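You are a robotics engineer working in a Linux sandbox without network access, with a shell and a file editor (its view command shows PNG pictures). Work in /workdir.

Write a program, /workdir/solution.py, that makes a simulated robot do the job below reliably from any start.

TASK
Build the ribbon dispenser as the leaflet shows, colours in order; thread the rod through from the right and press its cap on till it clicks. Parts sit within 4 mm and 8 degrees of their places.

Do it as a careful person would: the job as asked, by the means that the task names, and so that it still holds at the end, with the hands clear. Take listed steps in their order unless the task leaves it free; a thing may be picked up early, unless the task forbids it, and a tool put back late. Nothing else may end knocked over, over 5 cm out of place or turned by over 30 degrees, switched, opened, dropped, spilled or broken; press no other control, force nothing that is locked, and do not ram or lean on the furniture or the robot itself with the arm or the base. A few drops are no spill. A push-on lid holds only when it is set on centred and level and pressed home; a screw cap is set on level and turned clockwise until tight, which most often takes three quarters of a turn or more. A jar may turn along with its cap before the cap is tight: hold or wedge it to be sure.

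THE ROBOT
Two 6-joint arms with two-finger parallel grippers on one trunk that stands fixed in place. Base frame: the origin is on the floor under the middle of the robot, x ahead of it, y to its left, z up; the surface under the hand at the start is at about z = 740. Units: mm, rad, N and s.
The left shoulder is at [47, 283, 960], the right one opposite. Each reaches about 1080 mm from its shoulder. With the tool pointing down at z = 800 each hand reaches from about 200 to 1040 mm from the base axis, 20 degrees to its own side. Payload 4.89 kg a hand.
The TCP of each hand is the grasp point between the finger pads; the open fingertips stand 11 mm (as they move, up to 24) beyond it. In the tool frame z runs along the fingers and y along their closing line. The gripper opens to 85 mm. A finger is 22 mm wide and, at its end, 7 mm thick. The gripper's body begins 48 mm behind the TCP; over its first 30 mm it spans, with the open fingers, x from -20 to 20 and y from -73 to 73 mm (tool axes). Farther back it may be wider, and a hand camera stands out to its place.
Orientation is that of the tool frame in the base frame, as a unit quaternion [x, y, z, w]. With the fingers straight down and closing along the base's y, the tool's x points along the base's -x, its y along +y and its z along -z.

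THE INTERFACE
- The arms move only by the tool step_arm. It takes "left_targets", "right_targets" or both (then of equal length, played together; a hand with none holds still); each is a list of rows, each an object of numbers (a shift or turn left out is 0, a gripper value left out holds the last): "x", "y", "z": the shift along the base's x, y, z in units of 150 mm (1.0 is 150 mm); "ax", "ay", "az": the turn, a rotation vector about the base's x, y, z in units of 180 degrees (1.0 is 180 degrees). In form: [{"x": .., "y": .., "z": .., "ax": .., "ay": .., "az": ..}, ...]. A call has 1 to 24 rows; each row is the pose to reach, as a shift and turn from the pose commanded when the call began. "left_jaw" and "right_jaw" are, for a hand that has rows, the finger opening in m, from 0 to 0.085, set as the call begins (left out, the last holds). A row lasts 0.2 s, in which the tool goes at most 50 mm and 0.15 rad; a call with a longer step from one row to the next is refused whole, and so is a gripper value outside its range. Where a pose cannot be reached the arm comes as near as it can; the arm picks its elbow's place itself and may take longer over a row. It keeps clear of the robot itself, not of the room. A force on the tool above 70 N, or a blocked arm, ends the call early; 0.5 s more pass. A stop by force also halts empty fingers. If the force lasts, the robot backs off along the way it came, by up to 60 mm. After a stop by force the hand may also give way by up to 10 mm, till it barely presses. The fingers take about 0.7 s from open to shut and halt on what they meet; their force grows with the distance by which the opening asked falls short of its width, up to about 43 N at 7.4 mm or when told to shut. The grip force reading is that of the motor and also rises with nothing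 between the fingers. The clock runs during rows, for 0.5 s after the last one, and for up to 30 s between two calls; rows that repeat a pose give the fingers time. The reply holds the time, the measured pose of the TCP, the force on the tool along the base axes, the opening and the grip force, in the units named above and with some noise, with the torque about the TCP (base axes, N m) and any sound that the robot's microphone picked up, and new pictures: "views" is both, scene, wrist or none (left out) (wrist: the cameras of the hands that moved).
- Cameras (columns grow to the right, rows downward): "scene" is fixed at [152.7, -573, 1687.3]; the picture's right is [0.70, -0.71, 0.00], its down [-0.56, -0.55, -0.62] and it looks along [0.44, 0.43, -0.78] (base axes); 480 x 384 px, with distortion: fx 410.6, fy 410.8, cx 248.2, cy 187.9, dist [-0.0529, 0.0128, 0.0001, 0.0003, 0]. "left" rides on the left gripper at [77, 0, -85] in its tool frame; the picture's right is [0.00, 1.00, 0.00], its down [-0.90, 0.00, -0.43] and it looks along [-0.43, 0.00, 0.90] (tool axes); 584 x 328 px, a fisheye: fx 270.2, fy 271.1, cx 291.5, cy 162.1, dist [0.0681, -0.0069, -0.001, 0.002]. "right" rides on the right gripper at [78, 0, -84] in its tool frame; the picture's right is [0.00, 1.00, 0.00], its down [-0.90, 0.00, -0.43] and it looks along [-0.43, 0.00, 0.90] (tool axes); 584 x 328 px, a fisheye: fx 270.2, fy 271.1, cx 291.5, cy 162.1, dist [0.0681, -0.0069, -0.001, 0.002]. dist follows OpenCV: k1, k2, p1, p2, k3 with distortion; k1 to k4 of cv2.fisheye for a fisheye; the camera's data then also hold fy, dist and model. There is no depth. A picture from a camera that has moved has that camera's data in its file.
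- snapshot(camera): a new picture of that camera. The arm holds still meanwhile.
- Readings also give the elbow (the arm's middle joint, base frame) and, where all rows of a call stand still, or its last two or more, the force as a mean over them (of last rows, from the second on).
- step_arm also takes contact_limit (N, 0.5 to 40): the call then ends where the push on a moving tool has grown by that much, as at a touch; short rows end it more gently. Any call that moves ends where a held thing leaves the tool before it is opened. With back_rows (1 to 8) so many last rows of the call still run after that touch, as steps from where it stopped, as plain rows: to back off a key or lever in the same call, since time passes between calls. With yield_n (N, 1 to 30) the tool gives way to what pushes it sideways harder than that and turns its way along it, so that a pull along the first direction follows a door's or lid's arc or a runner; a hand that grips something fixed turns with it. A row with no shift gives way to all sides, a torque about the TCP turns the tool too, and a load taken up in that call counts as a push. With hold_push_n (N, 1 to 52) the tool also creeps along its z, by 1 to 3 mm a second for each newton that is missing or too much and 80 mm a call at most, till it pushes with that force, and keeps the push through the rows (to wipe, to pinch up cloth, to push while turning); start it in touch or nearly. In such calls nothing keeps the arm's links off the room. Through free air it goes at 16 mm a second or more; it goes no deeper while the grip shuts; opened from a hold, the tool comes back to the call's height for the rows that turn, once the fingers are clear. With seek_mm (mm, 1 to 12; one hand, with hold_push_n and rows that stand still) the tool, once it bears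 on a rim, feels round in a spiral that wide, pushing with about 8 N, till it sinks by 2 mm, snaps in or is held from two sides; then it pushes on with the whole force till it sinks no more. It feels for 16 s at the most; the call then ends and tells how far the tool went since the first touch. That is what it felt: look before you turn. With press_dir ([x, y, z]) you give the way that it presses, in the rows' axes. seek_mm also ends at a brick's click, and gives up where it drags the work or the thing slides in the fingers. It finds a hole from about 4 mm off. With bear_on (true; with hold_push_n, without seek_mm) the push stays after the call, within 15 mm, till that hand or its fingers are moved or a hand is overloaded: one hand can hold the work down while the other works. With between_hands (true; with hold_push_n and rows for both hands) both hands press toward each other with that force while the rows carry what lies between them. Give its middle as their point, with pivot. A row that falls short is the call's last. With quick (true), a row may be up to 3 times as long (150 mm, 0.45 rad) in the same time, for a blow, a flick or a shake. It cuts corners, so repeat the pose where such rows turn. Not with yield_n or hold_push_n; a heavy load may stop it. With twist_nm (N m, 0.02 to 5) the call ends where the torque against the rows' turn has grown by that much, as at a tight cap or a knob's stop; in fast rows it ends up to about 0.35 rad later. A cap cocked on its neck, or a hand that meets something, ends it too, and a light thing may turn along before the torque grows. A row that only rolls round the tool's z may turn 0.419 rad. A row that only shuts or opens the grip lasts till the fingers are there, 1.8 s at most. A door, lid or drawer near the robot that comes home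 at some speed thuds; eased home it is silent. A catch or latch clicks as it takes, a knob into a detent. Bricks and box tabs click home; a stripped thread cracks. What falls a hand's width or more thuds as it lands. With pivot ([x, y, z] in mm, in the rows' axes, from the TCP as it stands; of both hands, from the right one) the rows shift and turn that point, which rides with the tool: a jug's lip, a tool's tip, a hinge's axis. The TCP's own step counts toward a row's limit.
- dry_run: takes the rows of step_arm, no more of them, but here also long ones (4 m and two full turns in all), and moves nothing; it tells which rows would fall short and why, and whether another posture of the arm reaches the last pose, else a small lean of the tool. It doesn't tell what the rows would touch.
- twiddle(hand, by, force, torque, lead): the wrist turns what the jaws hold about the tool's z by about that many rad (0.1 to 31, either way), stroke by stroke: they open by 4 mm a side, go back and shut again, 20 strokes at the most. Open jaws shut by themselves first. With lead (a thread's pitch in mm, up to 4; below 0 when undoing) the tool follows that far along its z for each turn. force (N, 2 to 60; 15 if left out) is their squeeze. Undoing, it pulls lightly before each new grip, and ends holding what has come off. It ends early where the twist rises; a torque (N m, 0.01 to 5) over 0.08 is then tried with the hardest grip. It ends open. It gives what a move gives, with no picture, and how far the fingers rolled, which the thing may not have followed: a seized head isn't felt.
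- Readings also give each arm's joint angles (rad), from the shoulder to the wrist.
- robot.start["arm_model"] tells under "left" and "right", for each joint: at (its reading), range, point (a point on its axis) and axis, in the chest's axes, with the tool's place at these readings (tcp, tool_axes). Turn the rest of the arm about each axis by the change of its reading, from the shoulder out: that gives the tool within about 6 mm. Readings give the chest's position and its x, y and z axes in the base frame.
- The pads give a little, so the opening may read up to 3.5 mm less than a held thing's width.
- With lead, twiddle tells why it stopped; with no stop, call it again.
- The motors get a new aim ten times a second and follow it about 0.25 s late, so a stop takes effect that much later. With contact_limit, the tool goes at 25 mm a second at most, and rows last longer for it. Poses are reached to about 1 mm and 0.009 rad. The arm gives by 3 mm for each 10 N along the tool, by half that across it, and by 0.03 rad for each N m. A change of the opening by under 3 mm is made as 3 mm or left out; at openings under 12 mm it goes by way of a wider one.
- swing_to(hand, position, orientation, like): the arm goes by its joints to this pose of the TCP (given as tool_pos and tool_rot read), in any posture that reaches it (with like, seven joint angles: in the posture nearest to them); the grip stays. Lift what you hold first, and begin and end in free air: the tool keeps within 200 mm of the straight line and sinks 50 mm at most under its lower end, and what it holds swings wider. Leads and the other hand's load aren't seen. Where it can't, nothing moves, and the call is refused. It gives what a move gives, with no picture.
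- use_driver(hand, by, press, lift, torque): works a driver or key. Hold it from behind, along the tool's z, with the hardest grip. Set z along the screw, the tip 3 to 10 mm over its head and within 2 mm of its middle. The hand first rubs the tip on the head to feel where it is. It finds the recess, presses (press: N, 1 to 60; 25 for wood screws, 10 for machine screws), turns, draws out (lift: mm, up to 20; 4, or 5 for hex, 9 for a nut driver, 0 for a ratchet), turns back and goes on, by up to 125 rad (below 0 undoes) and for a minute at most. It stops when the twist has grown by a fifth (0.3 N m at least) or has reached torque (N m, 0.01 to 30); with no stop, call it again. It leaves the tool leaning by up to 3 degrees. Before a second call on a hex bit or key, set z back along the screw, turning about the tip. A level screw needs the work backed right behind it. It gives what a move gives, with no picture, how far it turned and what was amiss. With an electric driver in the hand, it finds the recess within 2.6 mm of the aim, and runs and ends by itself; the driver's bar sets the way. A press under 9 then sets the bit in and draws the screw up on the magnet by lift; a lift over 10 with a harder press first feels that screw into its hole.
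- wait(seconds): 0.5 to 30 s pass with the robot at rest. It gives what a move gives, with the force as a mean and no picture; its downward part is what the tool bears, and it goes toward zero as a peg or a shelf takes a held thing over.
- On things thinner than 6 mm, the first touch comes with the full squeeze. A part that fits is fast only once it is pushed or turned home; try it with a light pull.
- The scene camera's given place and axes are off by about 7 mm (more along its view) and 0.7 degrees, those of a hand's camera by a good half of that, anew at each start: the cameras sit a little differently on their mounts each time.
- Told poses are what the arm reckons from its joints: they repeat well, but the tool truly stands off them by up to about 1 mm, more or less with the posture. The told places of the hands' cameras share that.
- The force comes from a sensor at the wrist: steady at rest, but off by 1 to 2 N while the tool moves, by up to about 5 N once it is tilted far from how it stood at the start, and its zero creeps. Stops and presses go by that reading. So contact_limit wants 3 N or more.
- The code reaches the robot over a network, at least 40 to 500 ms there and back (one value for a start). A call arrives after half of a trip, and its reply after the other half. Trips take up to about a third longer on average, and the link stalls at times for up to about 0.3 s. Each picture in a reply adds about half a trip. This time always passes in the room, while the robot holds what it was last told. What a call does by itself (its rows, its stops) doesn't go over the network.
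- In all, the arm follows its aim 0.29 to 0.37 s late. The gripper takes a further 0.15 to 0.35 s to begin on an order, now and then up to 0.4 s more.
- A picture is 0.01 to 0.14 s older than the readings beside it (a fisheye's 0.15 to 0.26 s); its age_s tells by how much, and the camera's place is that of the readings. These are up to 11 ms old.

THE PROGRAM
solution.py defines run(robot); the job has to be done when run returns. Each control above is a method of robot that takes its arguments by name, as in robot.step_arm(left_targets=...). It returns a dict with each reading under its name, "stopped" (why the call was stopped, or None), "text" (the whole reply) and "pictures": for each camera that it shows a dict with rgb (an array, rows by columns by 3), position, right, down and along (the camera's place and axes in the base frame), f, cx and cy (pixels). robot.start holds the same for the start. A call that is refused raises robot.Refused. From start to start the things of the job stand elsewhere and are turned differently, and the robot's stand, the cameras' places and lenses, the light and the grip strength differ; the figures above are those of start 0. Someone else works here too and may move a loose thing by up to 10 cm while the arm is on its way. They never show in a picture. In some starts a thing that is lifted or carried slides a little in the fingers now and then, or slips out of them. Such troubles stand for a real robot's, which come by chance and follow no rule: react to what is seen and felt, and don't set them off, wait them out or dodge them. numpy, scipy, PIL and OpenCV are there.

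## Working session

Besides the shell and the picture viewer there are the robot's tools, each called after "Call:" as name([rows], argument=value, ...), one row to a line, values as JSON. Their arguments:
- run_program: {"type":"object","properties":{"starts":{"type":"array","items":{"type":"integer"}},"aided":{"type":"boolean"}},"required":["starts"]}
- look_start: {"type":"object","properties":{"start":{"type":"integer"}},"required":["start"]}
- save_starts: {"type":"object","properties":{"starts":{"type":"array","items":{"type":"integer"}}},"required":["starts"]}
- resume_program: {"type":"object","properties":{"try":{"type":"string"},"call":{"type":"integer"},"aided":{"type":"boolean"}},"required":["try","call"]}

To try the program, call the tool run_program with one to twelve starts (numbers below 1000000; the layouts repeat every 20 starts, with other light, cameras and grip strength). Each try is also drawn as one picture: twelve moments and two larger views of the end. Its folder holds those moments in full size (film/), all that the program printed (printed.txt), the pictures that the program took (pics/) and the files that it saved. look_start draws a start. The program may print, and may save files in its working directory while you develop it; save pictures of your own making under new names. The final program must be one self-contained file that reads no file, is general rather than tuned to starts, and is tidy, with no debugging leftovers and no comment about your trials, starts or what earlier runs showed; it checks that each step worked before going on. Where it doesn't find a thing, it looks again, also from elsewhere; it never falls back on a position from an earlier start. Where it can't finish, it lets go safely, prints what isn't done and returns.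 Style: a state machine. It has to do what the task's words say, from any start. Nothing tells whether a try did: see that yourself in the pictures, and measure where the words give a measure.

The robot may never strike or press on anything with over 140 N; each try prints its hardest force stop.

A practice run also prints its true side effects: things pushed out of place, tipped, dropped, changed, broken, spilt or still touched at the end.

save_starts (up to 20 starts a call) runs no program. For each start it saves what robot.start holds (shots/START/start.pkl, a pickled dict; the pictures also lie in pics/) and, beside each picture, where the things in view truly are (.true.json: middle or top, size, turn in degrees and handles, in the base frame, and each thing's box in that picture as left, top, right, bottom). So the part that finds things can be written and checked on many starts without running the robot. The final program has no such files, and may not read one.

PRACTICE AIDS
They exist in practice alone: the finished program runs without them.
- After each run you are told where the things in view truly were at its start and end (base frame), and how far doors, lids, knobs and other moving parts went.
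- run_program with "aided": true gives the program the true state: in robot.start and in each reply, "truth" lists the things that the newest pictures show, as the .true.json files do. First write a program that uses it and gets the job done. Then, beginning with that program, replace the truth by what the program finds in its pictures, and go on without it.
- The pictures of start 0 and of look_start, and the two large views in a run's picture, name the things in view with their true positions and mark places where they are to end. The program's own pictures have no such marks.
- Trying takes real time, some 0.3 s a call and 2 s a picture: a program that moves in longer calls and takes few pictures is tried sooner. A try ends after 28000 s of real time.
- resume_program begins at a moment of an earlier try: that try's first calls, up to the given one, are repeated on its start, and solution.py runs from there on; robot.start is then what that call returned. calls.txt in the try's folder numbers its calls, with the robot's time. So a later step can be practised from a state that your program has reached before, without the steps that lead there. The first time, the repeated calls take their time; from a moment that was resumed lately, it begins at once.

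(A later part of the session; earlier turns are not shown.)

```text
                                                                                                                                                                                                                                                                                                                                                                                                                                                                                                                                                                                                                                                                                                                                                                                                                                                                                                                                                                                                                                                                                                                                                                                                                                                                                                                                                                                                                                                                                                                                                                                                                                                                                                                                                                                                                                                                                                                                                                                                                                                                                                                                                                                                                                                                                                                                                                                                                           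                                                                                                                       .

start 106: the program ran to its end; ended at 1325 s after 534 calls; force stops 0; side effects: none; picture: runs/030_start106/film.png
truly, at the start (base frame, mm): dispenser base middle [563.0, 51.0, 758.0], turned 150.0 degrees; end plate middle [632.0, 469.0, 776.0], turned -98.0 degrees; end plate middle [624.0, 409.0, 776.0], turned -98.0 degrees; plywood divider middle [712.0, 458.0, 773.0], turned -98.0 degrees; plywood divider middle [704.0, 405.0, 773.0], turned -98.0 degrees; plywood divider middle [697.0, 351.0, 773.0], turned -98.0 degrees; plywood divider middle [690.0, 298.0, 773.0], turned -98.0 degrees; taped ribbon roll middle [661.0, -375.0, 752.0], turned -132.0 degrees; taped ribbon roll middle [581.0, -150.0, 766.0], turned -94.0 degrees; taped ribbon roll middle [745.0, -267.0, 759.0], turned 147.0 degrees; taped ribbon roll middle [574.0, -240.0, 766.0], turned -94.0 degrees; taped ribbon roll middle [738.0, 5.0, 752.0], turned 104.0 degrees; headed rod middle [490.0, -190.0, 768.0], turned -97.0 degrees; ribbon guide middle [419.0, 276.0, 753.0], turned -102.0 degrees; rod cap middle [568.0, 371.0, 764.0], turned 93.0 degrees; ribbon board middle [592.0, -196.0, 755.0], turned -94.0 degrees
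truly, at the end (base frame, mm): dispenser base middle [604.0, 136.0, 758.0], turned -90.0 degrees; end plate middle [613.0, 217.0, 784.0], turned -90.0 degrees; end plate middle [611.0, 54.0, 784.0], turned -90.0 degrees; plywood divider middle [612.0, 88.0, 781.0], turned -90.0 degrees; plywood divider middle [612.0, 120.0, 781.0], turned -90.0 degrees; taped ribbon roll middle [613.0, 200.0, 790.0], turned -1.0 degrees; taped ribbon roll middle [612.0, 168.0, 790.0], turned -1.0 degrees; taped ribbon roll middle [612.0, 137.0, 790.0], turned 179.0 degrees; taped ribbon roll middle [612.0, 103.0, 790.0], turned -1.0 degrees; taped ribbon roll middle [611.0, 70.0, 790.0], turned 180.0 degrees; headed rod middle [612.0, 133.0, 789.0], turned 0.0 degrees; ribbon guide middle [562.0, 136.0, 775.0], turned -91.0 degrees; rod cap middle [613.0, 232.0, 789.0], turned 180.0 degrees; satin petal box middle [460.0, -605.0, 755.0], turned -91.0 degrees; hair clip box middle [560.0, -605.0, 756.0], turned -90.0 degrees; shipping label middle [665.0, -650.0, 815.0], turned -90.0 degrees
t.
END calls 534 real 1988 cpu 239 clock 1325.2
                                                                                                                                                                                                                                                                                                                                                                                                                                                                                                                                                                                                                                                                                                                                                                                                                                                                                                                                                                                                                                                                                                                                                                                                                                                                                                        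                                                                                                                                                                                                                                                                                                                                                                                                                                                                                                                                                                                                                                                                                                                                                                                                                                                                                                                                                                                                                                                                                                                                                                                                                                          .
```

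```bash
cd /workdir && ls && grep -v 'OK [0-9]* cpu [0-9]* $' v/synth2.txt | head -20; wc -l v/synth2.txt
```

```text
brief.py
build.py
cal.pkl
cam0.py
dbg.py
dev.py
e1.py
e2.py
e3.py
e4.py
ed.py
ev.py
ex
hp0.pkl
hp1.pkl
hs.pkl
hs.py
layouts.pkl
mk.sh
mock.py
moved.py
p.py
pics
replay.py
runs
shots
sol_synth.py
solution.py
src
src_019
src_020
src_021
src_026
src_028
src_old
start0
summ.py
synth.py
t1.py
t10.py
t11.py
t12.py
t13.py
t14.py
t15.py
t16.py
t17.py
t18.py
t19.py
t2.py
t20.py
t21.py
t22.py
t23.py
t24.py
t25.py
t26.py
t27.py
t28.py
t3.py
t30.py
t31.py
t32.py
t33.py
t34.py
t35.py
t36.py
t37.py
t38.py
t39.py
t4.py
t40.py
t41.py
t42.py
t43.py
t44.py
t45.py
t46.py
t47.py
t48.py
t49.py
t5.py
t50.py
t51.py
t52.py
t53.py
t54.py
t55.py
t56.py
t57.py
t58.py
t59.py
t6.py
t60.py
t61.py
t62.py
t63.py
t64.py
t65.py
t66.py
t67.py
t68.py
t69.py
t7.py
t70.py
t71.py
t72.py
t8.py
t9.py
tools.py
v
245 (576, -50) FAIL 305 cpu 460 plan: none, up [-0.09 0. 1. ] [994. 187. 761.] | #264 PUSH guide | plan: none, up [-0.09 0. 1. ] [1014. 181. 761.] | #273 PUSH guide | PUSH: no way to take the guide | #277 PUSH guide
51 v/synth2.txt
```

```bash
cd /workdir && cat src/i_job.py
```

```text
# ====================================================================== the state machine

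State = Enum("State", "SURVEY NEXT SEARCH LOCATE PUSH TAKE LIFT MOVE_BASE RETHINK SET_DOWN CARRY LINE_UP LOWER "
                      "THREAD PRESS RELEASE VERIFY FREE_ROD INSPECT RECOVER GIVE_UP DONE")


class Job(Planner):
    """Each state is the method of that name, and returns the state that follows."""

    PATIENCE = 16  # grasps and setbacks, for one part

    def __init__(self, robot):
        super().__init__(robot)
        self.refusal = robot.Refused
        self.parts, self.part, self.views = [], None, []
        self.hand = None  # the one that works on the part
        self.spot = None  # where the part is to be set down, if not in its seat
        self.trouble, self.attempts = None, 0
        self.setbacks = 0  # with the present hold

    def work(self, state=State.SURVEY):
        while state is not State.DONE:
            if self.attempts > self.PATIENCE and state is State.NEXT:
                state = State.GIVE_UP
            try:
                state = getattr(self, state.name.lower())()
            except (Setback, self.refusal) as trouble:
                print(f"{state.name}: {trouble}")
                self.trouble, state = trouble, State.RECOVER

    # ---- finding

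    def survey(self):
        self.map_table((660, 600, 720)[self.attempts % 3])
        return State.NEXT

    def next(self):
        """Picks the step that the state of the work calls for."""
        part = next((part for part in self.parts if not part.done), None)
        if part is not self.part:
            self.part, self.attempts = part, 0
        if self.lost:
            return State.SEARCH
        if self.cap.done and self.right.load is self.rod:
            return State.FREE_ROD
        if part is None:
            return State.INSPECT
        if part.parent is self.base:
            return State.VERIFY
        if not isinstance(part.parent, Hand):
            return State.LOCATE
        if part is self.base:
            return State.MOVE_BASE
        if self.setbacks >= 3:
            return State.RETHINK
        return State.CARRY if self.spot is None else State.SET_DOWN

    def search(self):
        """Looks for a lost thing where it was last known, and then all over the table.

        If that is in vain, the next search begins with what came nearest to being it, and asks for less.
        """
        thing, hints = self.lost[0], []
        last = self.ground(thing.middle)
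        places = [np.array([x, y, TABLE_Z]) for x in (540, 790) for y in (-440, -170, 100, 370)]
        for centre in [last] + sorted(places, key=lambda place: np.linalg.norm(place - last)):
            try:
                self.find_part(thing, centre, 290, 160)
            except Lost as miss:
                hints += miss.hints
            else:
                self.lost.remove(thing)
                thing.leeway = max(thing.leeway, 0.04)
                return State.NEXT
        self.attempts += 5
        if hints:
            thing.put(max(hints, key=thing.likeness).pose)
            thing.leeway = 0.12
        raise Setback(f"the {thing.name} is nowhere on the table")

    def locate(self):
        """Measures where the part lies. For the base, also decides where it is to stand."""
        part = self.part
        in_its_stand = part in self.plates and part.parent is not None
        try:
            self.views = [] if in_its_stand else self.find_part(part, part.middle)
        except Lost:
            part.mirages.append(part.middle)
            raise
        if part.parent is self.base:
            return State.VERIFY
        if part is self.cap:
            self.tell_cap_ends(self.views)
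        if part is self.base:
            part.seat = self.choose_site()
            if part.seat is None:
                part.done = True
                return State.NEXT
            part.hand = self.base_hand()
        return State.TAKE

    # ---- taking

    def push(self):
        """Pushes a part that no hold can reach into the open."""
        part = self.part
        hand, line = self.plan_push(part)
        self.travel(hand, above(line[0]), 0)
        self.make_way(hand, line[::5], margin=8)
        if hand.feel(line[0], 4, 3) < 2:
            hand.feel(line[-1], 4, 3)
            hand.slide(line[0], 6)
        hand.rise(55)
        self.lose(part)
        return State.NEXT

    def take(self):
        """Looks once more from above, sinks round the part and checks by the opening that it is held."""
        part = self.part
        self.attempts += 1
        self.setbacks, part.leeway = 0, 0.0
        grasp, self.spot = self.plan(part)
        if grasp is None:
            return State.PUSH
        self.hand, part.hold = hand, hold = grasp.hand, grasp.hold
        self.travel(hand, above(grasp.tool(part.pose)), hold.opening)
        view = self.look(hand)
        if part in self.plates and part.parent:
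            self.track(part.parent, [view])
        fit = self.fit(part, self.views + [view], part.pose, part.freedom)
        latest = Fit([view], part.shape, fit.pose, part.freedom / 3, fit.blockers).refine()
        if latest.score < part.good_fit - 0.06 - 0.04 * self.attempts and latest.count > 15:
            raise Lost(part)
        part.put(fit.pose, part.parent)
        tool = grasp.tool(part.pose)
        self.make_way(hand, [tool], margin=8)
        hand.slide(above(tool))
        if hand.feel(tool, 6, 4) > 4:
            raise Lost(part)
        hand.unloaded = hand.force
        hand.grip(0)
        if not max(hold.width - 5, 1.5) < hand.gap < hold.width + 2.5:
            hand.grip(hold.opening)
            raise Lost(part)
        part.parent, part.place, hand.load = hand, inverse(hold.tool), part
        if part is self.rod and max(apart(hand.aim, self.seat_tool(part, self.short_of_seat(part)))) < 6:
            return State.THREAD
        return State.MOVE_BASE if part is self.base else State.LIFT

    def lift(self):
        """Draws a part up. Where it jams in a slot and takes its stand along, it is eased loose first."""
        hand = self.hand
        low = hand.aim
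        for _ in range(4):
            if hand.feel(shift(z=14) @ low, 3.5, 2.5) < 2 and hand.force[2] - hand.unloaded[2] > -2:
                hand.rise(30)
                return State.NEXT
            hand.slide(low, 4)
            hand.wiggle()
        self.let_go(self.part, None)
        raise Lost(self.part)

    def let_go(self, part, parent):
        hand = part.parent
        part.attach(parent)
        hand.load = None
        hand.grip(part.hold.width + 12)
        hand.slide(above(hand.aim, 60), 15)

    def put_down(self, part, where):
        """Lowers a part that hangs over a place till it touches, and lets go."""
        hand = part.parent
        hand.feel(shift(z=-4) @ where @ inverse(part.place), 9 if part is self.base else 4, 2.0)
        self.let_go(part, None)
        part.put(where)
        part.freedom = part.loose(where)

    def move_base(self):
        """Carries the base low over the table to its site."""
        base, hand = self.base, self.base.hand
        start, goal = hand.aim, base.seat @ inverse(base.place)
        for height in (6, 22, 40, 60, 85):
            poses = hand.sweep(shift(z=height) @ start, shift(z=height) @ goal, 20)
            if all(self.room(hand, way, limit=6) > 4.5 for way in poses):
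                break
        hand.rise(height, 5)
        hand.go([way for a, b in zip([hand.aim] + poses, poses) for way in straight(a, b, 12, 4.5)])
        self.put_down(base, base.seat)
        return State.NEXT

    def rethink(self):
        """Gives up a hold that has failed several times, if there is a spot on which to lay the part."""
        part, self.setbacks = self.part, 0
        held = Grasp(0, self.hand, part.hold._replace(tool=inverse(part.place)), EYE)
        self.spot = self.plan_shift(part, [held])[1] if self.spot is None else None
        if self.spot is None:
            self.spot = self.resting_place(part)
        return State.NEXT

    def set_down(self):
        """Lays an awkwardly held part on a clear spot, to be taken anew."""
        self.travel(self.hand, shift(z=25) @ self.spot @ inverse(self.part.place))
        self.put_down(self.part, self.spot)
        return State.NEXT

    # ---- putting in

    def carry(self):
        """Brings a part before its seat. A roll goes flat most of the way, as it would roll off if it fell upright."""
        part = self.part
        if part in self.rolls and part.pose[2, 2] > 0.7:
            with suppress(NoWay):
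                for tool in self.turning_poses(part):
                    self.travel(self.hand, tool)
        self.travel(self.hand, self.seat_tool(part, part.show))
        return State.LINE_UP

    def line_up(self):
        """Measures how the part sits in the fingers and brings it in line with its seat."""
        part, hand = self.part, self.hand
        self.watch(part)
        self.make_way(hand, straight(hand.aim, self.seat_tool(part), 30), margin=12)
        hand.slide(self.seat_tool(part, part.show))
        if hand.feel(self.seat_tool(part, part.depth + 9), 5, 4) > 4:
            self.back_out(part, "touches too early")
        return {self.rod: State.THREAD, self.cap: State.PRESS}.get(part, State.LOWER)

    def short_of_seat(self, part):
        return (self.base.pose[:3, :3] @ part.way_out) @ (part.parent.pose - self.seat_tool(part))[:3, 3]

    def back_out(self, part, why):
        self.hand.feel(self.seat_tool(part, max(part.depth, self.short_of_seat(part)) + 9), 8, 3)
        self.hand.slide(self.seat_tool(part, part.show))
        raise Setback(f"the {part.name} {why}")

    def lower(self):
        """Lowers a part into its seat by feel."""
        part, hand = self.part, self.hand
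        across, along = self.base.pose[:3, :2].T
        for size in (1.0, 1.6, 2.3, None):
            hand.feel(self.seat_tool(part, -3), 4, 2.5 if part in self.rolls else 1.2)
            if self.short_of_seat(part) < 3:
                return State.RELEASE
            if size is None or part in self.rolls or self.short_of_seat(part) > part.depth + 3:
                self.back_out(part, "does not go in")
            hand.rub(size * across, min(size, 1.2) * along)

    def thread(self):
        """Feeds the rod in more gently than the base would slide. Where it catches, it tries beside that line."""
        part, hand = self.part, self.hand
        for y, z in ((0, 0), (0, 1.7), (0, -1.7), (1.7, 0), (-1.7, 0)):
            beside = shift(*self.base.pose[:3, :3] @ [0, y, z])
            if y or z:
                hand.feel(beside @ self.seat_tool(part, self.short_of_seat(part) + 6), 8, 2)
            if hand.feel(beside @ self.seat_tool(part), 3.5, 2) < 3:
                self.track(self.base, [self.look(hand), self.look(hand.partner)])
                if self.short_of_seat(part) < 3:
                    part.done = True
                    return State.NEXT
        self.back_out(part, "does not go through")

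    def press(self):
        """Presses the cap on the rod, whose head the other hand still holds."""
        part, hand = self.part, self.hand
        if self.right.load and self.short_of_seat(self.rod) > 1.5:
            self.right.feel(self.seat_tool(self.rod), 3.5, 2)
        clicked = False
        for _ in range(3):
            hand.feel(self.seat_tool(part, -25), 11, 1.2)
            clicked = "snap" in str(hand.reply.get("heard"))
            if clicked or self.short_of_seat(part) > 5:
                break
        if not clicked:
            hand.slide(self.seat_tool(part, max(0, self.short_of_seat(part))), 2)
            if hand.feel(self.seat_tool(part, part.depth + 9), 6, 1.2) < 6:
                self.back_out(part, "neither clicks nor holds")
        hand.slide(self.seat_tool(part, -1), 2)
        part.done = True
        return State.RELEASE

    def release(self):
        self.let_go(self.part, self.base)
        return State.NEXT

    def verify(self):
        """Checks in pictures that the part that was let go sits in its seat."""
        part = self.part
        part.place = part.seat
        if not self.seated(part, self.track(self.base, [self.look(self.left), self.look(self.right)])) \
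                and not self.seated(part, self.look_round_base()):
            raise Lost(part)
        part.done = True
        return State.NEXT

    def free_rod(self):
        """Lets go of the rod's head, in the middle of the play that the cap leaves it."""
        self.right.feel(self.seat_tool(self.rod, 1.5), 4, 1)
        self.let_go(self.rod, self.base)
        return State.NEXT

    # ---- ending

    def inspect(self):
        """Looks the whole dispenser over and takes the hands away."""
        self.park(self.right)
        views = self.look_round_base()
        in_sight = [part for part in self.parts[1:] if part.shape is not DIVIDER]
        doubtful = [part.name for part in in_sight if not self.seated(part, views)]
        self.park(self.left)
        print("Not seen in place: " + ", ".join(doubtful) if doubtful else "The dispenser is built.")
        return State.DONE

    def recover(self):
        """Takes stock after a setback: what is lost, and what the hands still hold."""
        self.attempts += 1
        self.setbacks += 3 if isinstance(self.trouble, Blocked) else 1
        if self.attempts > 2 * self.PATIENCE:
            return State.GIVE_UP
        if self.front is None:
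            return State.SURVEY
        if isinstance(self.trouble, Lost):
            self.lose(self.trouble.thing)
        for hand in (self.left, self.right):
            hand.send([hand.aim] * 5)
            if hand.load and hand.gap < 1.5:
                self.lose(hand.load)
                hand.load.done, hand.load = False, None
            if not hand.load and hand.pose[2, 3] < TABLE_Z + 110:
                hand.slide(above(hand.aim), 12)
            if isinstance(self.trouble, NoWay) and hand.idle:
                with suppress(NoWay):
                    self.park(hand)
        return State.NEXT

    def give_up(self):
        """Says what is left, empties the hands and takes them away."""
        undone = [part.name for part in self.parts if not part.done]
        print("Not done:", ", ".join(undone or ["the last check" if self.parts else "anything"]))
        for hand in (self.left, self.right):
            with suppress(Setback, self.refusal):
                if hand.load:
                    self.lay_aside(hand.load)
                self.park(hand)
        return State.DONE

    def lay_aside(self, part):
        """Lets go of a part: in its seat, else on a clear spot, else on whatever is under it."""
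        hand = part.parent
        if not part.done:
            where = self.resting_place(part)
            if where is not None:
                with suppress(NoWay):
                    self.travel(hand, shift(z=25) @ where @ inverse(part.place))
            hand.feel(shift(z=TABLE_Z - 4 - part.shape.bottom(part.pose)) @ hand.aim, 4, 3)
        self.let_go(part, None)


def run(robot):
    Job(robot).work()
```

```bash
cd /workdir && cat src/h_workshop.py
```

```text
# ====================================================================== seeing where things are

# Where things are looked for, as x0, x1, y0, y1.
LEAFLET_AREA = (700, 1150, -400, 350)
BOARD_AREAS = {"divider board": (460, 940, 10, 560), "ribbon board": (460, 940, -580, -50)}


class Surveyor(Bench):
    """Keeps the known poses of things in step with what the cameras show."""

    def overview(self, x):
        views = []
        for outer in (self.left, self.right):
            rotation = turn(Z, -80 * outer.sign) @ lean(-12)
            for hand, y in ((outer, 430 * outer.sign), (outer.partner, -150 * outer.sign)):
                self.travel(hand, shift(*([x, y, 1200] - carry(rotation, CAMERA_IN_TOOL[:3, 3]))) @ rotation, 85)
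            views += [self.left.look(), self.right.look()]
        return views

    def calibrate(self, hand, board, far_views):
        """Finds how the camera truly sits, from a board's edges and the fingertips."""
        self.park(hand.partner)
        views = [self.look_at(hand, carry(board.pose, [0, 0, BOARD_TOP]) + offset, yaw, tilt, distance)
                 for offset, distance, yaw, tilt in (([-20, 60, 0], 260, -60, -12), ([-70, 0, 0], 240, 0, 15),
                                                     ([-20, -60, 0], 260, 60, -12))]
        camera, mounts = hand.camera, {}
        used = views + [view for view in far_views if view.camera is camera]
        for x, y in ((0, 0), (-5, 0), (5, 0), (0, -5), (0, 5)):
            camera.mount = shift(x, y)
            fit = Fit(used, BOARD, board.pose, spread((8, 8, 0), (0, 0, 2))).refine((14, 12, 10, 8, 5, 3, 2, 2), camera)
            mounts[fit] = camera.mount
        fit = max(mounts, key=lambda fit: fit.score)
        if fit.score < 0.55:
            raise Setback(f"the {board.name} does not fit the pictures")
        camera.mount = mounts[fit]
        board.put(fit.pose)
        for view in used:
            view.free = view.free_pixels()
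        return views

    def map_table(self, x):
        """Finds the leaflet, the boards and all parts, from a row of viewpoints so far ahead."""
        self.things, self.lost = [], []
        self.left.camera, self.right.camera = Camera(), Camera()
        views, yaws = self.overview(x), range(-120, -59, 3)
        self.leaflet = Thing("leaflet", LEAFLET, on_table(find(views, LEAFLET_STENCIL, LEAFLET_AREA, yaws)[1]))
        self.things = [self.leaflet]
        self.boards = [Board(name, on_table(find(views, BOARD_STENCIL, area, yaws, self.shapes())[1]))
                       for name, area in BOARD_AREAS.items()]
        views += self.calibrate(self.left, self.boards[0], views) + self.calibrate(self.right, self.boards[1], views)
        self.park(self.right)
        self.list_parts(*self.boards)
        self.things += [*self.plates, self.rod]
        area = (350, 1050, self.boards[1].middle[1] - 280, self.boards[0].middle[1] + 280)
        for part in (*self.rolls, self.base, self.guide, self.cap):
            guesses = part.guesses(views, area, self.shapes())
            if part is self.cap:
                guesses.sort(key=lambda guess: abs(self.afloat(self.cap, guess[0])))
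            if guesses:
                where, part.freedom = guesses[0]
                part.put(where)
            else:
                self.lose(part, (self.boards[0].middle + self.boards[1].middle) / 2)
            self.things.append(part)
        self.things += [*self.boards, Thing("cradles", CRADLES, self.boards[1].pose).attach(self.boards[1])]
        self.front = front_edge(views[:4], self.shapes())

    def list_parts(self, dividers, ribbons):
        self.base, self.cap, self.guide = Base(self.left), Cap(self.left), Guide(self.left)
        plates = [Plate("end plate", END_PLATE, walnut, self.left, x) for x in (END_X, -END_X)]
        plates += [Plate("divider", DIVIDER, plywood, self.left, x) for x in DIVIDER_XS]
        self.plates = [plate.stand_on(dividers, shift(*stand, BOARD_TOP - SLOT_DEPTH))
                       for plate, stand in zip(plates, END_PLATE_STANDS + DIVIDER_STANDS)]
        self.rolls = [Roll(colour, self.right) for colour in ROLL_XS]
        self.rod = Rod(self.right).stand_on(ribbons, shift(*ROD_STAND))
        for part in (*self.plates, *self.rolls, self.guide):
            part.niches.append((self.base, part.seat))
        self.parts = [self.base, *self.plates, *self.rolls, self.rod, self.cap, self.guide]

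    def lose(self, part, near=None):
        """Notes that a part has to be searched for."""
        part.put(part.pose if near is None else part.shape.standing(part.rests[0], self.ground(near)))
        part.freedom = part.loose(part.pose)
        if part not in self.lost:
            self.lost.append(part)

    # ---- parts at rest

    def afloat(self, part, where):
        """How high a part's bottom is over the ground under its middle."""
        return part.shape.bottom(where) - self.ground(carry(where, part.shape.middle))[2]

    def gap_round(self, part, where, limit=40.0, without=()):
        """The least distance of a part at a pose from the other things; negative where it is in one."""
        others = self.shapes([part, *self.riders(part), *without])
        return min(room_between(part.shape, where, shape, other, limit) for shape, other in others)

    def fit(self, part, views, guess, freedom, play=1.0):
        riders = self.riders(part)
        blockers = self.shapes([part, *riders]) + [(rider.shape, guess @ rider.place) for rider in riders]
        return Fit(views, part.shape, guess, freedom, blockers, play).solve()

    def hunt(self, part, views, centre, reach, covers):
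        """Fits of a part at the places and attitudes where edges suggest that it may have landed."""
        def possible(fit):
            borne = self.afloat(part, fit.pose) < 16 or self.gap_round(part, fit.pose, 10, [self.leaflet]) < 8
            return borne and fit.count > 0.15 * len(part.shape.points) and part.shape.bottom(fit.pose) > TABLE_Z - 9 \
                and max(self.gap_round(part, shift(z=z) @ fit.pose) for z in (0, 4)) > -4

        def fitted(poses):
            return list(filter(possible, (self.fit(part, views, where, part.loose(where)) for where in poses)))

        tried, strange = [], [view.less_edges(self.shapes([part, *self.riders(part)])) for view in views]
        for where in EdgeField(strange, centre, reach, part.shape, covers).poses(part.landings()):
            middle = carry(where, part.shape.middle)
            alike = [other for other in tried if np.linalg.norm(carry(other, part.shape.middle) - middle) < 20]
            if len(tried) < 14 and len(alike) < 5 and all(apart(where, other)[1] > 20 for other in alike) \
                    and self.gap_round(part, where) > -5:
                tried.append(where)
        fits = fitted(tried)
        for best in sorted(fits, key=part.likeness)[-1:]:
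            frame = part.level_frame(best.pose)
            fits += fitted(best.pose @ frame @ tilt @ inverse(frame) for tilt in leaning(20, range(0, 360, 60)))
        return fits

    def stuck(self, part, views, niche):
        """Fits of a part that has dropped askew into a stand or seat."""
        fits = (self.fit(part, views, *guess) for guess in part.askew(niche))
        return [fit for fit in fits if part.shape.bottom(fit.pose) > niche[2, 3] - 4]

    def settle(self, part, fit):
        """Takes a fit as a part's pose; or the part as lying flat on the ground, if that fits about as well."""
        where = part.squared(fit.pose)
        part.put(where)
        part.freedom = 0.7 * part.loose(where)
        up = min((rest[2, :3] for rest in part.rests), key=lambda up: angle_between(up, where[2, :3]))
        afloat = self.afloat(part, where)
        if angle_between(up, where[2, :3]) < 20 and abs(afloat) < 9:
            rotation = swing(where[:3, :3] @ up, Z) @ pose(rotation=where[:3, :3])
            lying = part.shape.standing(rotation, self.ground(part.middle))
            flat_fit = self.fit(part, fit.views, lying, part.planar(lying))
            leeway = 0.15 if afloat < -3 else 0.06
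            if flat_fit.score > fit.score - leeway and self.gap_round(part, flat_fit.pose) > -2.5:
                part.put(flat_fit.pose)
                part.freedom = flat_fit.freedom

    def find_part(self, part, centre, distance=220.0, reach=130.0):
        """Looks at a place from three sides and updates the pose of a part that is near it. Returns the pictures."""
        def near(where):
            return np.linalg.norm(carry(where, part.shape.middle) - centre) < reach

        def unsure():
            return all(part.likeness(fit) < part.leeway + 0.08 for fit in fits)

        hand = min((self.left, self.right), key=lambda hand: (hand.load is self.rod, hand.load is not None,
                                                              -hand.sign * centre[1] - 400 * (hand is part.hand)))
        try:
            views = self.look_round(hand, centre, ((-45, -8), (0, 22), (45, -8)), distance)
        except NoWay as trouble:
            raise Lost(part) from trouble
        left_out, floor = [part, *self.riders(part), *self.boards], np.r_[centre[:2], TABLE_Z]
        guesses = part.guesses(views, around(centre, reach), self.shapes(left_out))
        guesses += [(part.pose, part.freedom)] * bool(part.parent is None and near(part.pose))
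        places = [(owner, owner.pose @ place) for owner, place in part.niches if near(owner.pose @ place)]
        niches = {self.fit(part, views, where, part.snug): owner for owner, where in places}
        fits = [*niches, *(self.fit(part, views, *guess) for guess in guesses)]
        if unsure():
            fits += [fit for _, where in places for fit in self.stuck(part, views, where)]
            fits += self.hunt(part, views, floor, reach, self.shapes([*left_out, self.base]))
        if unsure():
            fits += self.hunt(part, views, floor, reach, [])
        if unsure() and np.linalg.norm(self.base.middle - centre) < reach + 100:
            fits += self.hunt(part, views, floor + 45 * Z, reach, [])  # it may lie on top of the dispenser
        best = max((fit for fit in fits if part.likeness(fit) > 0), default=None,
                   key=lambda fit: fit.merit + 0.05 * (fit in niches))
        if best is None:
            raise Lost(part, fits)
        if best in niches:
            part.put(best.pose, niches[best])
            part.freedom = part.snug
        else:
            self.settle(part, best)
        return views

    def tell_cap_ends(self, views):
        """The cap's ends have nearly the same outline. A clear sight of either one tells which is open."""
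        cap, axis = self.cap, self.cap.pose[:3, 2]
        yaws = sorted(wrap(np.degrees(np.arctan2(axis[1], axis[0])) + np.array([0, 180])), key=abs)
        for view in chain(views, (self.look_at(cap.hand, cap.middle, yaw, -38, 170) for yaw in yaws)):
            sight = view.pose[:3, 3] - cap.middle
            end = np.sign(axis @ sight)
            face = cap.pose @ shift(z=10 * end)
            rim, middle = (carry(face, np.pad(arc(radius), ((0, 0), (0, 1)))) for radius in (7.5, 1.5))
            if angle_between(end * axis, sight) < 58 and view.sees(rim, self.shapes([cap])).all():
                hollow = np.median(view.tones_at(rim)[:, 0]) - np.median(view.tones_at(middle)[:, 0]) > 0.22
                if hollow == (end > 0):
                    cap.put(cap.pose @ turn(Y, 180))
                return

    def track(self, thing, views):
        """Updates the pose of the base or of a board from pictures. Returns these, lined up with it."""
        fit = self.fit(thing, views, thing.pose, thing.planar(thing.pose))
        if fit.score < thing.good_fit + 0.05:
            fit = max(fit, self.fit(thing, views, thing.pose, 4 * fit.freedom), key=lambda fit: fit.score)
        if fit.score < thing.good_fit - 0.08:
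            raise Lost(thing)
        thing.put(fit.pose)
        return fit.views

    # ---- parts in a hand or in their seats

    def watch(self, part):
        """Both cameras measure a held part against the base."""
        hand, other = part.hand, part.hand.partner
        nose, mouth = part.watch_points
        point = (carry(part.pose, nose) + carry(self.base.pose, mouth)) / 2
        closes_lengthwise = abs(hand.pose[:3, 1] @ self.base.pose[:3, 0]) > 0.7
        yaw = yaw_of(self.base.pose) + 90 - other.sign * (90 if closes_lengthwise else 10)
        views = []
        with suppress(NoWay):
            views.append(self.look(other) if other.load else self.look_at(other, point, yaw, part.watch_tilt, 200))
        views = self.track(self.base, [self.look(hand)] + views)
        near, far = (self.fit(part, views, part.pose, scale * part.slip_freedom(), 0.2) for scale in (1, 3))
        fit = far if far.score > near.score + 0.08 else near
        if fit.score < part.good_fit:
            slid = (self.fit(part, views, shift(z=-drop) @ part.pose, far.freedom, 0.2) for drop in (12, 24))
            fit = max(fit, *slid, key=lambda fit: fit.score)
        if fit.score < part.good_fit - 0.03:
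            raise Setback(f"the {part.name} is not seen in the fingers")
        part.put(fit.pose, hand)

    def seated(self, part, views):
        """Whether pictures show a part in its seat, rather than somewhere near it."""
        seat = self.base.pose @ part.seat
        along_rod = np.r_[part.seat[0, :3], 0, 0, 0]
        play = np.c_[spread((0.7, 0.7, 0.7), (1.2, 1.2, 1.2), shift(*part.shape.middle)), along_rod]
        there, near = (self.fit(part, views, seat, freedom, 0.2) for freedom in (play, part.loose(seat)))
        return there.score > 0.48 and there.merit > near.merit - 0.12

    def look_round_base(self):
        hand = self.right if self.left.load else self.left
        angles = [(yaw_of(self.base.pose) + yaw, -20) for yaw in (45, 135)]
        return self.track(self.base, self.look_round(hand, self.base.middle + 25 * Z, angles, 230))


# ====================================================================== planning

class Grasp(NamedTuple):
    """A hand with a hold, turned by one of the part's symmetries."""

    merit: float
    hand: Hand
    hold: Hold
    symmetry: np.ndarray

    def tool(self, where):
        return where @ self.symmetry @ self.hold.tool


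def above(tool, height=55.0):
    """The pose from which open fingers sink round a part."""
    closing = tool[:3, 1]
    return shift(*(height * unit(Z - closing * closing[2]))) @ tool


class Planner(Surveyor):
    """Chooses grasps, and places to put things."""

    BEST_MERIT = 27.0

    def movable(self, hand, part):
        """What is no obstacle to a hand that goes for a part."""
        return [part, *self.riders(part)] + [hand.partner] * (hand.partner.load is None)

    def rate(self, hand, part, tool, hold):
        """How good a tool pose at a part is, by room and reach; None where it is impossible."""
        if angle_between(tool[:3, 2], -Z) > 72 or abs(tool[2, 1]) > 0.72:
            return None
        ease = min(hand.posture(where)[0] for where in (tool, above(tool)))
        without, lows, rooms = self.movable(hand, part), [], []
        checks = [(lows, tool, gap, 0, 3) for gap in (hold.width, hold.opening)]
        checks += [(rooms, way, hold.opening, 2, 15) for way in straight(tool, above(tool), 12)]
        for found, where, gap, least, enough in checks:
            found.append(self.room(hand, where, gap, without, enough) if ease > 0 else least)
            if found[-1] <= least:
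                return None
        return min(rooms) + 2 * min(lows) + 0.05 * min(ease, 120) - 0.02 * abs(hand.roll(tool)) - hold.cost

    def grasps(self, hand, part, where, holds):
        """The possible grasps of a part at a pose, for the holds in their order."""
        for hold, symmetry in product(holds, part.symmetries):
            merit = self.rate(hand, part, where @ symmetry @ hold.tool, hold)
            if merit is not None:
                yield Grasp(merit, hand, hold, symmetry)

    def best_grasp(self, hand, part, where, holds):
        best = None
        for hold in sorted(holds, key=lambda hold: hold.cost):
            if best is None or best.merit < self.BEST_MERIT - hold.cost - 5:
                found = list(self.grasps(hand, part, where, [hold])) + [best] * (best is not None)
                best = max(found, key=lambda grasp: grasp.merit, default=None)
        return best

    def seating_holds(self, part):
        """The holds with which its hand can bring a part to its seat and let go."""
        hand, without = part.hand, self.movable(part.hand, part)
        seat = part.seat if part is self.base else self.base.pose @ part.seat
        out = shift(*(part.show * self.base.pose[:3, :3] @ part.way_out))
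        return [hold for hold in part.holds if angle_between((seat @ hold.tool)[:3, 2], -Z) < 65
                and min(hand.posture(way @ seat @ hold.tool)[0] for way in (EYE, out)) > 0
                and min(self.room(hand, seat @ hold.tool, hold.width + more, without, 2) for more in (0, 10)) > 1]

    def spots(self, part):
        """Clear points of the table or of a board, well apart, the best first."""
        grid = product(range(480, 831, 25), range(-480, 481, 25), [TABLE_Z])
        points = np.array([self.ground(point) for point in grid])
        rooms = np.full(len(points), 120.0)
        for shape, where in self.shapes([part, *self.boards]):
            for solid in shape.solids:
                rooms = np.minimum(rooms, solid.distance(carry(inverse(where), points + 10 * Z)))
        merits = rooms - 0.12 * part.remoteness(points)
        usable = (abs(self.off_boards(points)) > 45) & (self.inland(points) > 70) & (rooms > 45)
        chosen = []
        for point in points[usable][np.argsort(-merits[usable])]:
            if all(np.linalg.norm(point - other) > 60 for other in chosen):
                chosen.append(point)
        return chosen[:12]

    def clearance(self, part, where):
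        """How far a part at a pose is from other things, and from the edges of the table and the boards."""
        skin = carry(where, part.shape.skin)
        off = self.off_boards(skin)
        return min(max(off.min() + 12, 16 - off.max()), self.inland(skin).min() - 10,
                   self.gap_round(part, where, 40, self.boards))

    def free_hands(self, part):
        return [hand for hand in (part.hand, part.hand.partner) if not hand.load]

    def plan_shift(self, part, picks):
        """One of some grasps, and a pose to give a part with it from which it can be taken to its seat."""
        seating = self.seating_holds(part)
        for rest, spot, spin in product(part.rests[:2] if picks else [], self.spots(part), spins(20)):
            where = part.shape.standing(spin @ rest, spot)
            nearby = (part.shape.standing(turn(Z, yaw) @ spin @ rest, spot) for yaw in (0, -8, 8))
            reachable = (any(self.grasps(part.hand, part, near, seating)) for near in nearby)
            if self.clearance(part, where) >= 20 and all(reachable):
                for pick in picks:
                    put = self.best_grasp(pick.hand, part, where, [pick.hold])
                    if put:
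                        return pick, where @ put.symmetry
        return None, None

    def resting_place(self, part):
        """A pose on a clear spot at which to let go of a held part: lying, or else as it hangs under the hand."""
        hand, hold = part.parent, part.hold._replace(tool=inverse(part.place))
        for attitude, spot, spin in product([*part.rests, DOWN @ part.place], self.spots(part), spins(30)):
            where = part.shape.standing(spin @ pose(rotation=attitude[:3, :3]), spot)
            if self.clearance(part, where) >= 15 and self.rate(hand, part, where @ hold.tool, hold) is not None:
                return where
        return None

    def push_line(self, part, way, height, spin):
        """Poses of shut fingers, with their tips at a height, that come up behind a part and push it along a way."""
        length, direction = np.linalg.norm(way), unit(way)
        facing = swing(X, direction) @ spin @ DOWN @ shift(z=-finger_reach(0))
        line = [shift(*(np.r_[part.middle[:2], height] + along * direction)) @ facing
                for along in np.arange(-part.shape.radius - 24, length, 3)]
        touching = [room_between(gripper_shape(0), tool, part.shape, part.pose, 1) < -1 for tool in line]
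        first = int(np.argmax(touching))
        return line[first - 3:first + int(length / 3)] if first >= 3 else []

    def plan_push(self, part):
        """For a part that no hold can reach: a hand, and the poses with which it pushes the part into the open."""
        raised = shift(z=3) @ part.pose
        least = min(self.gap_round(part, raised), 0) - 1
        ways = [length * (self.base.pose @ spin)[:3, 0] for spin in spins(18) for length in (25, 50, 80)]
        ways = [way for way in ways
                if all(self.gap_round(part, step @ raised, 1) > least for step in straight(EYE, shift(*way), 6))]
        ways.sort(key=lambda way: 0.1 * part.remoteness(part.middle + way)
                  - self.clearance(part, shift(*way) @ part.pose))
        heights = TABLE_Z + 1.5 + np.array([0, BOARD_TOP, BASE_TOP, BASE_TOP + 8])
        for way, height, hand, spin in product(ways, heights, self.free_hands(part), spins(90)):
            line = self.push_line(part, way, height, spin)
            if line and all(hand.posture(tool)[0] > 5 and self.room(hand, tool, 0, self.movable(hand, part), 2) > 1
                            for tool in line[::2] + straight(line[0], above(line[0]), 15)):
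                return hand, line
        raise Setback(f"no way to take the {part.name}")

    def plan(self, part):
        """A grasp, if there is one, and where to set the part down first, if it cannot go straight to its seat."""
        grasp = self.best_grasp(part.hand, part, part.pose, self.seating_holds(part))
        if grasp:
            return grasp, None
        picks = [self.best_grasp(hand, part, part.pose, [hold])
                 for hand, hold in product(self.free_hands(part), part.holds)]
        return self.plan_shift(part, sorted(filter(None, picks), key=lambda pick: -pick.merit))

    def seat_tool(self, part, out=0.0):
        """The tool pose at which a held part stands so far out of its seat."""
        return self.base.pose @ shift(*(out * part.way_out)) @ part.seat @ inverse(part.place)

    def turning_poses(self, roll):
        """Tool poses that turn a held roll from flat to upright, low over a place to the right of the base."""
        hand, attitude = roll.parent, pose(rotation=roll.seat[:3, :3]) @ inverse(roll.place)
        for height, x in product((45, 60, 80, 100, 120), (150, 180)):
            place = self.base.pose @ shift(x, SLOT_Y, height)
            poses = [place @ turn(Y, tilt) @ attitude for tilt in (-90, -60, -30, 0)]
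            if all(hand.posture(tool)[0] > 5 and self.room(hand, tool, without=[hand.partner], limit=15) >= 15
                   for tool in poses):
                return poses[0], poses[-1]
        return ()

    # ---- a site for the base

    def ease_at(self, site, cost=0):
        """How well the hands reach all seats with the base at a site, with holds up to some cost."""
        def ease(part, hold):
            tools = (site @ shift(*(out * part.way_out)) @ part.seat @ hold.tool for out in (0, part.show))
            return min(part.hand.posture(tool)[0] for tool in tools)

        parts = (*self.plates[:2], self.rolls[0], self.rolls[-1], self.rod, self.cap, self.guide)
        return min(max(ease(part, hold) for hold in part.holds if hold.cost <= cost) for part in parts)

    def site_merit(self, site):
        """Rates a place for the base: on the table, clear of the boards, with room round it and within reach."""
        corners = carry(site, BASE.solids[0].corners)
        room = min(40, self.inland(corners).min())
        for shape, where in self.shapes([self.base]):
            between = room_between(BASE, site, shape, where, 120)
            if shape in (BOARD, CRADLES) and site is self.base.pose:
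                continue
            if between < 5:
                return -np.inf
            room = min(room, between + {BOARD: 25, CRADLES: 25, LEAFLET: -70}.get(shape, 0))
        ease = self.ease_at(site)
        if room < 5 or ease < 12 and self.ease_at(site, 8) < 20:
            return -np.inf
        room -= 30 * (ease < 12)
        return room + 0.3 * min(ease, 60) - 0.3 * abs(wrap(yaw_of(site) + 90)) - 0.05 * abs(site[0, 3] - 640)

    def base_hand(self):
        """The hand that best reaches the base, both where it stands and at its site."""
        def ease(hand):
            return max(min(hand.posture(where @ hold.tool)[0] for where in (self.base.pose, self.base.seat))
                       for hold in self.base.holds)

        return self.left if ease(self.left) > min(30, ease(self.right)) else self.right

    def choose_site(self):
        """Where the base is to stand, facing the robot; None where it is well placed as it is."""
        here = self.base.pose
        middle = (self.boards[0].middle + self.boards[1].middle) / 2
        sites = [flat(middle[0] + dx, middle[1] + dy, TABLE_Z, yaw)
                 for dx in range(-200, 121, 20) for dy in range(-80, 121, 20) for yaw in (-105, -90, -75)]
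        merits = [self.site_merit(site) - 0.03 * apart(site, here)[0] for site in sites]
        level = apart(here, flat(*here[:2, 3], TABLE_Z, yaw_of(here))) < (0.5, 0.5)
        if level and abs(wrap(yaw_of(here) + 90)) < 22 and self.site_merit(here) > max(merits) - 20:
            return None
        if max(merits) == -np.inf:
            raise Setback("no room for the base")
        return sites[int(np.argmax(merits))]
```

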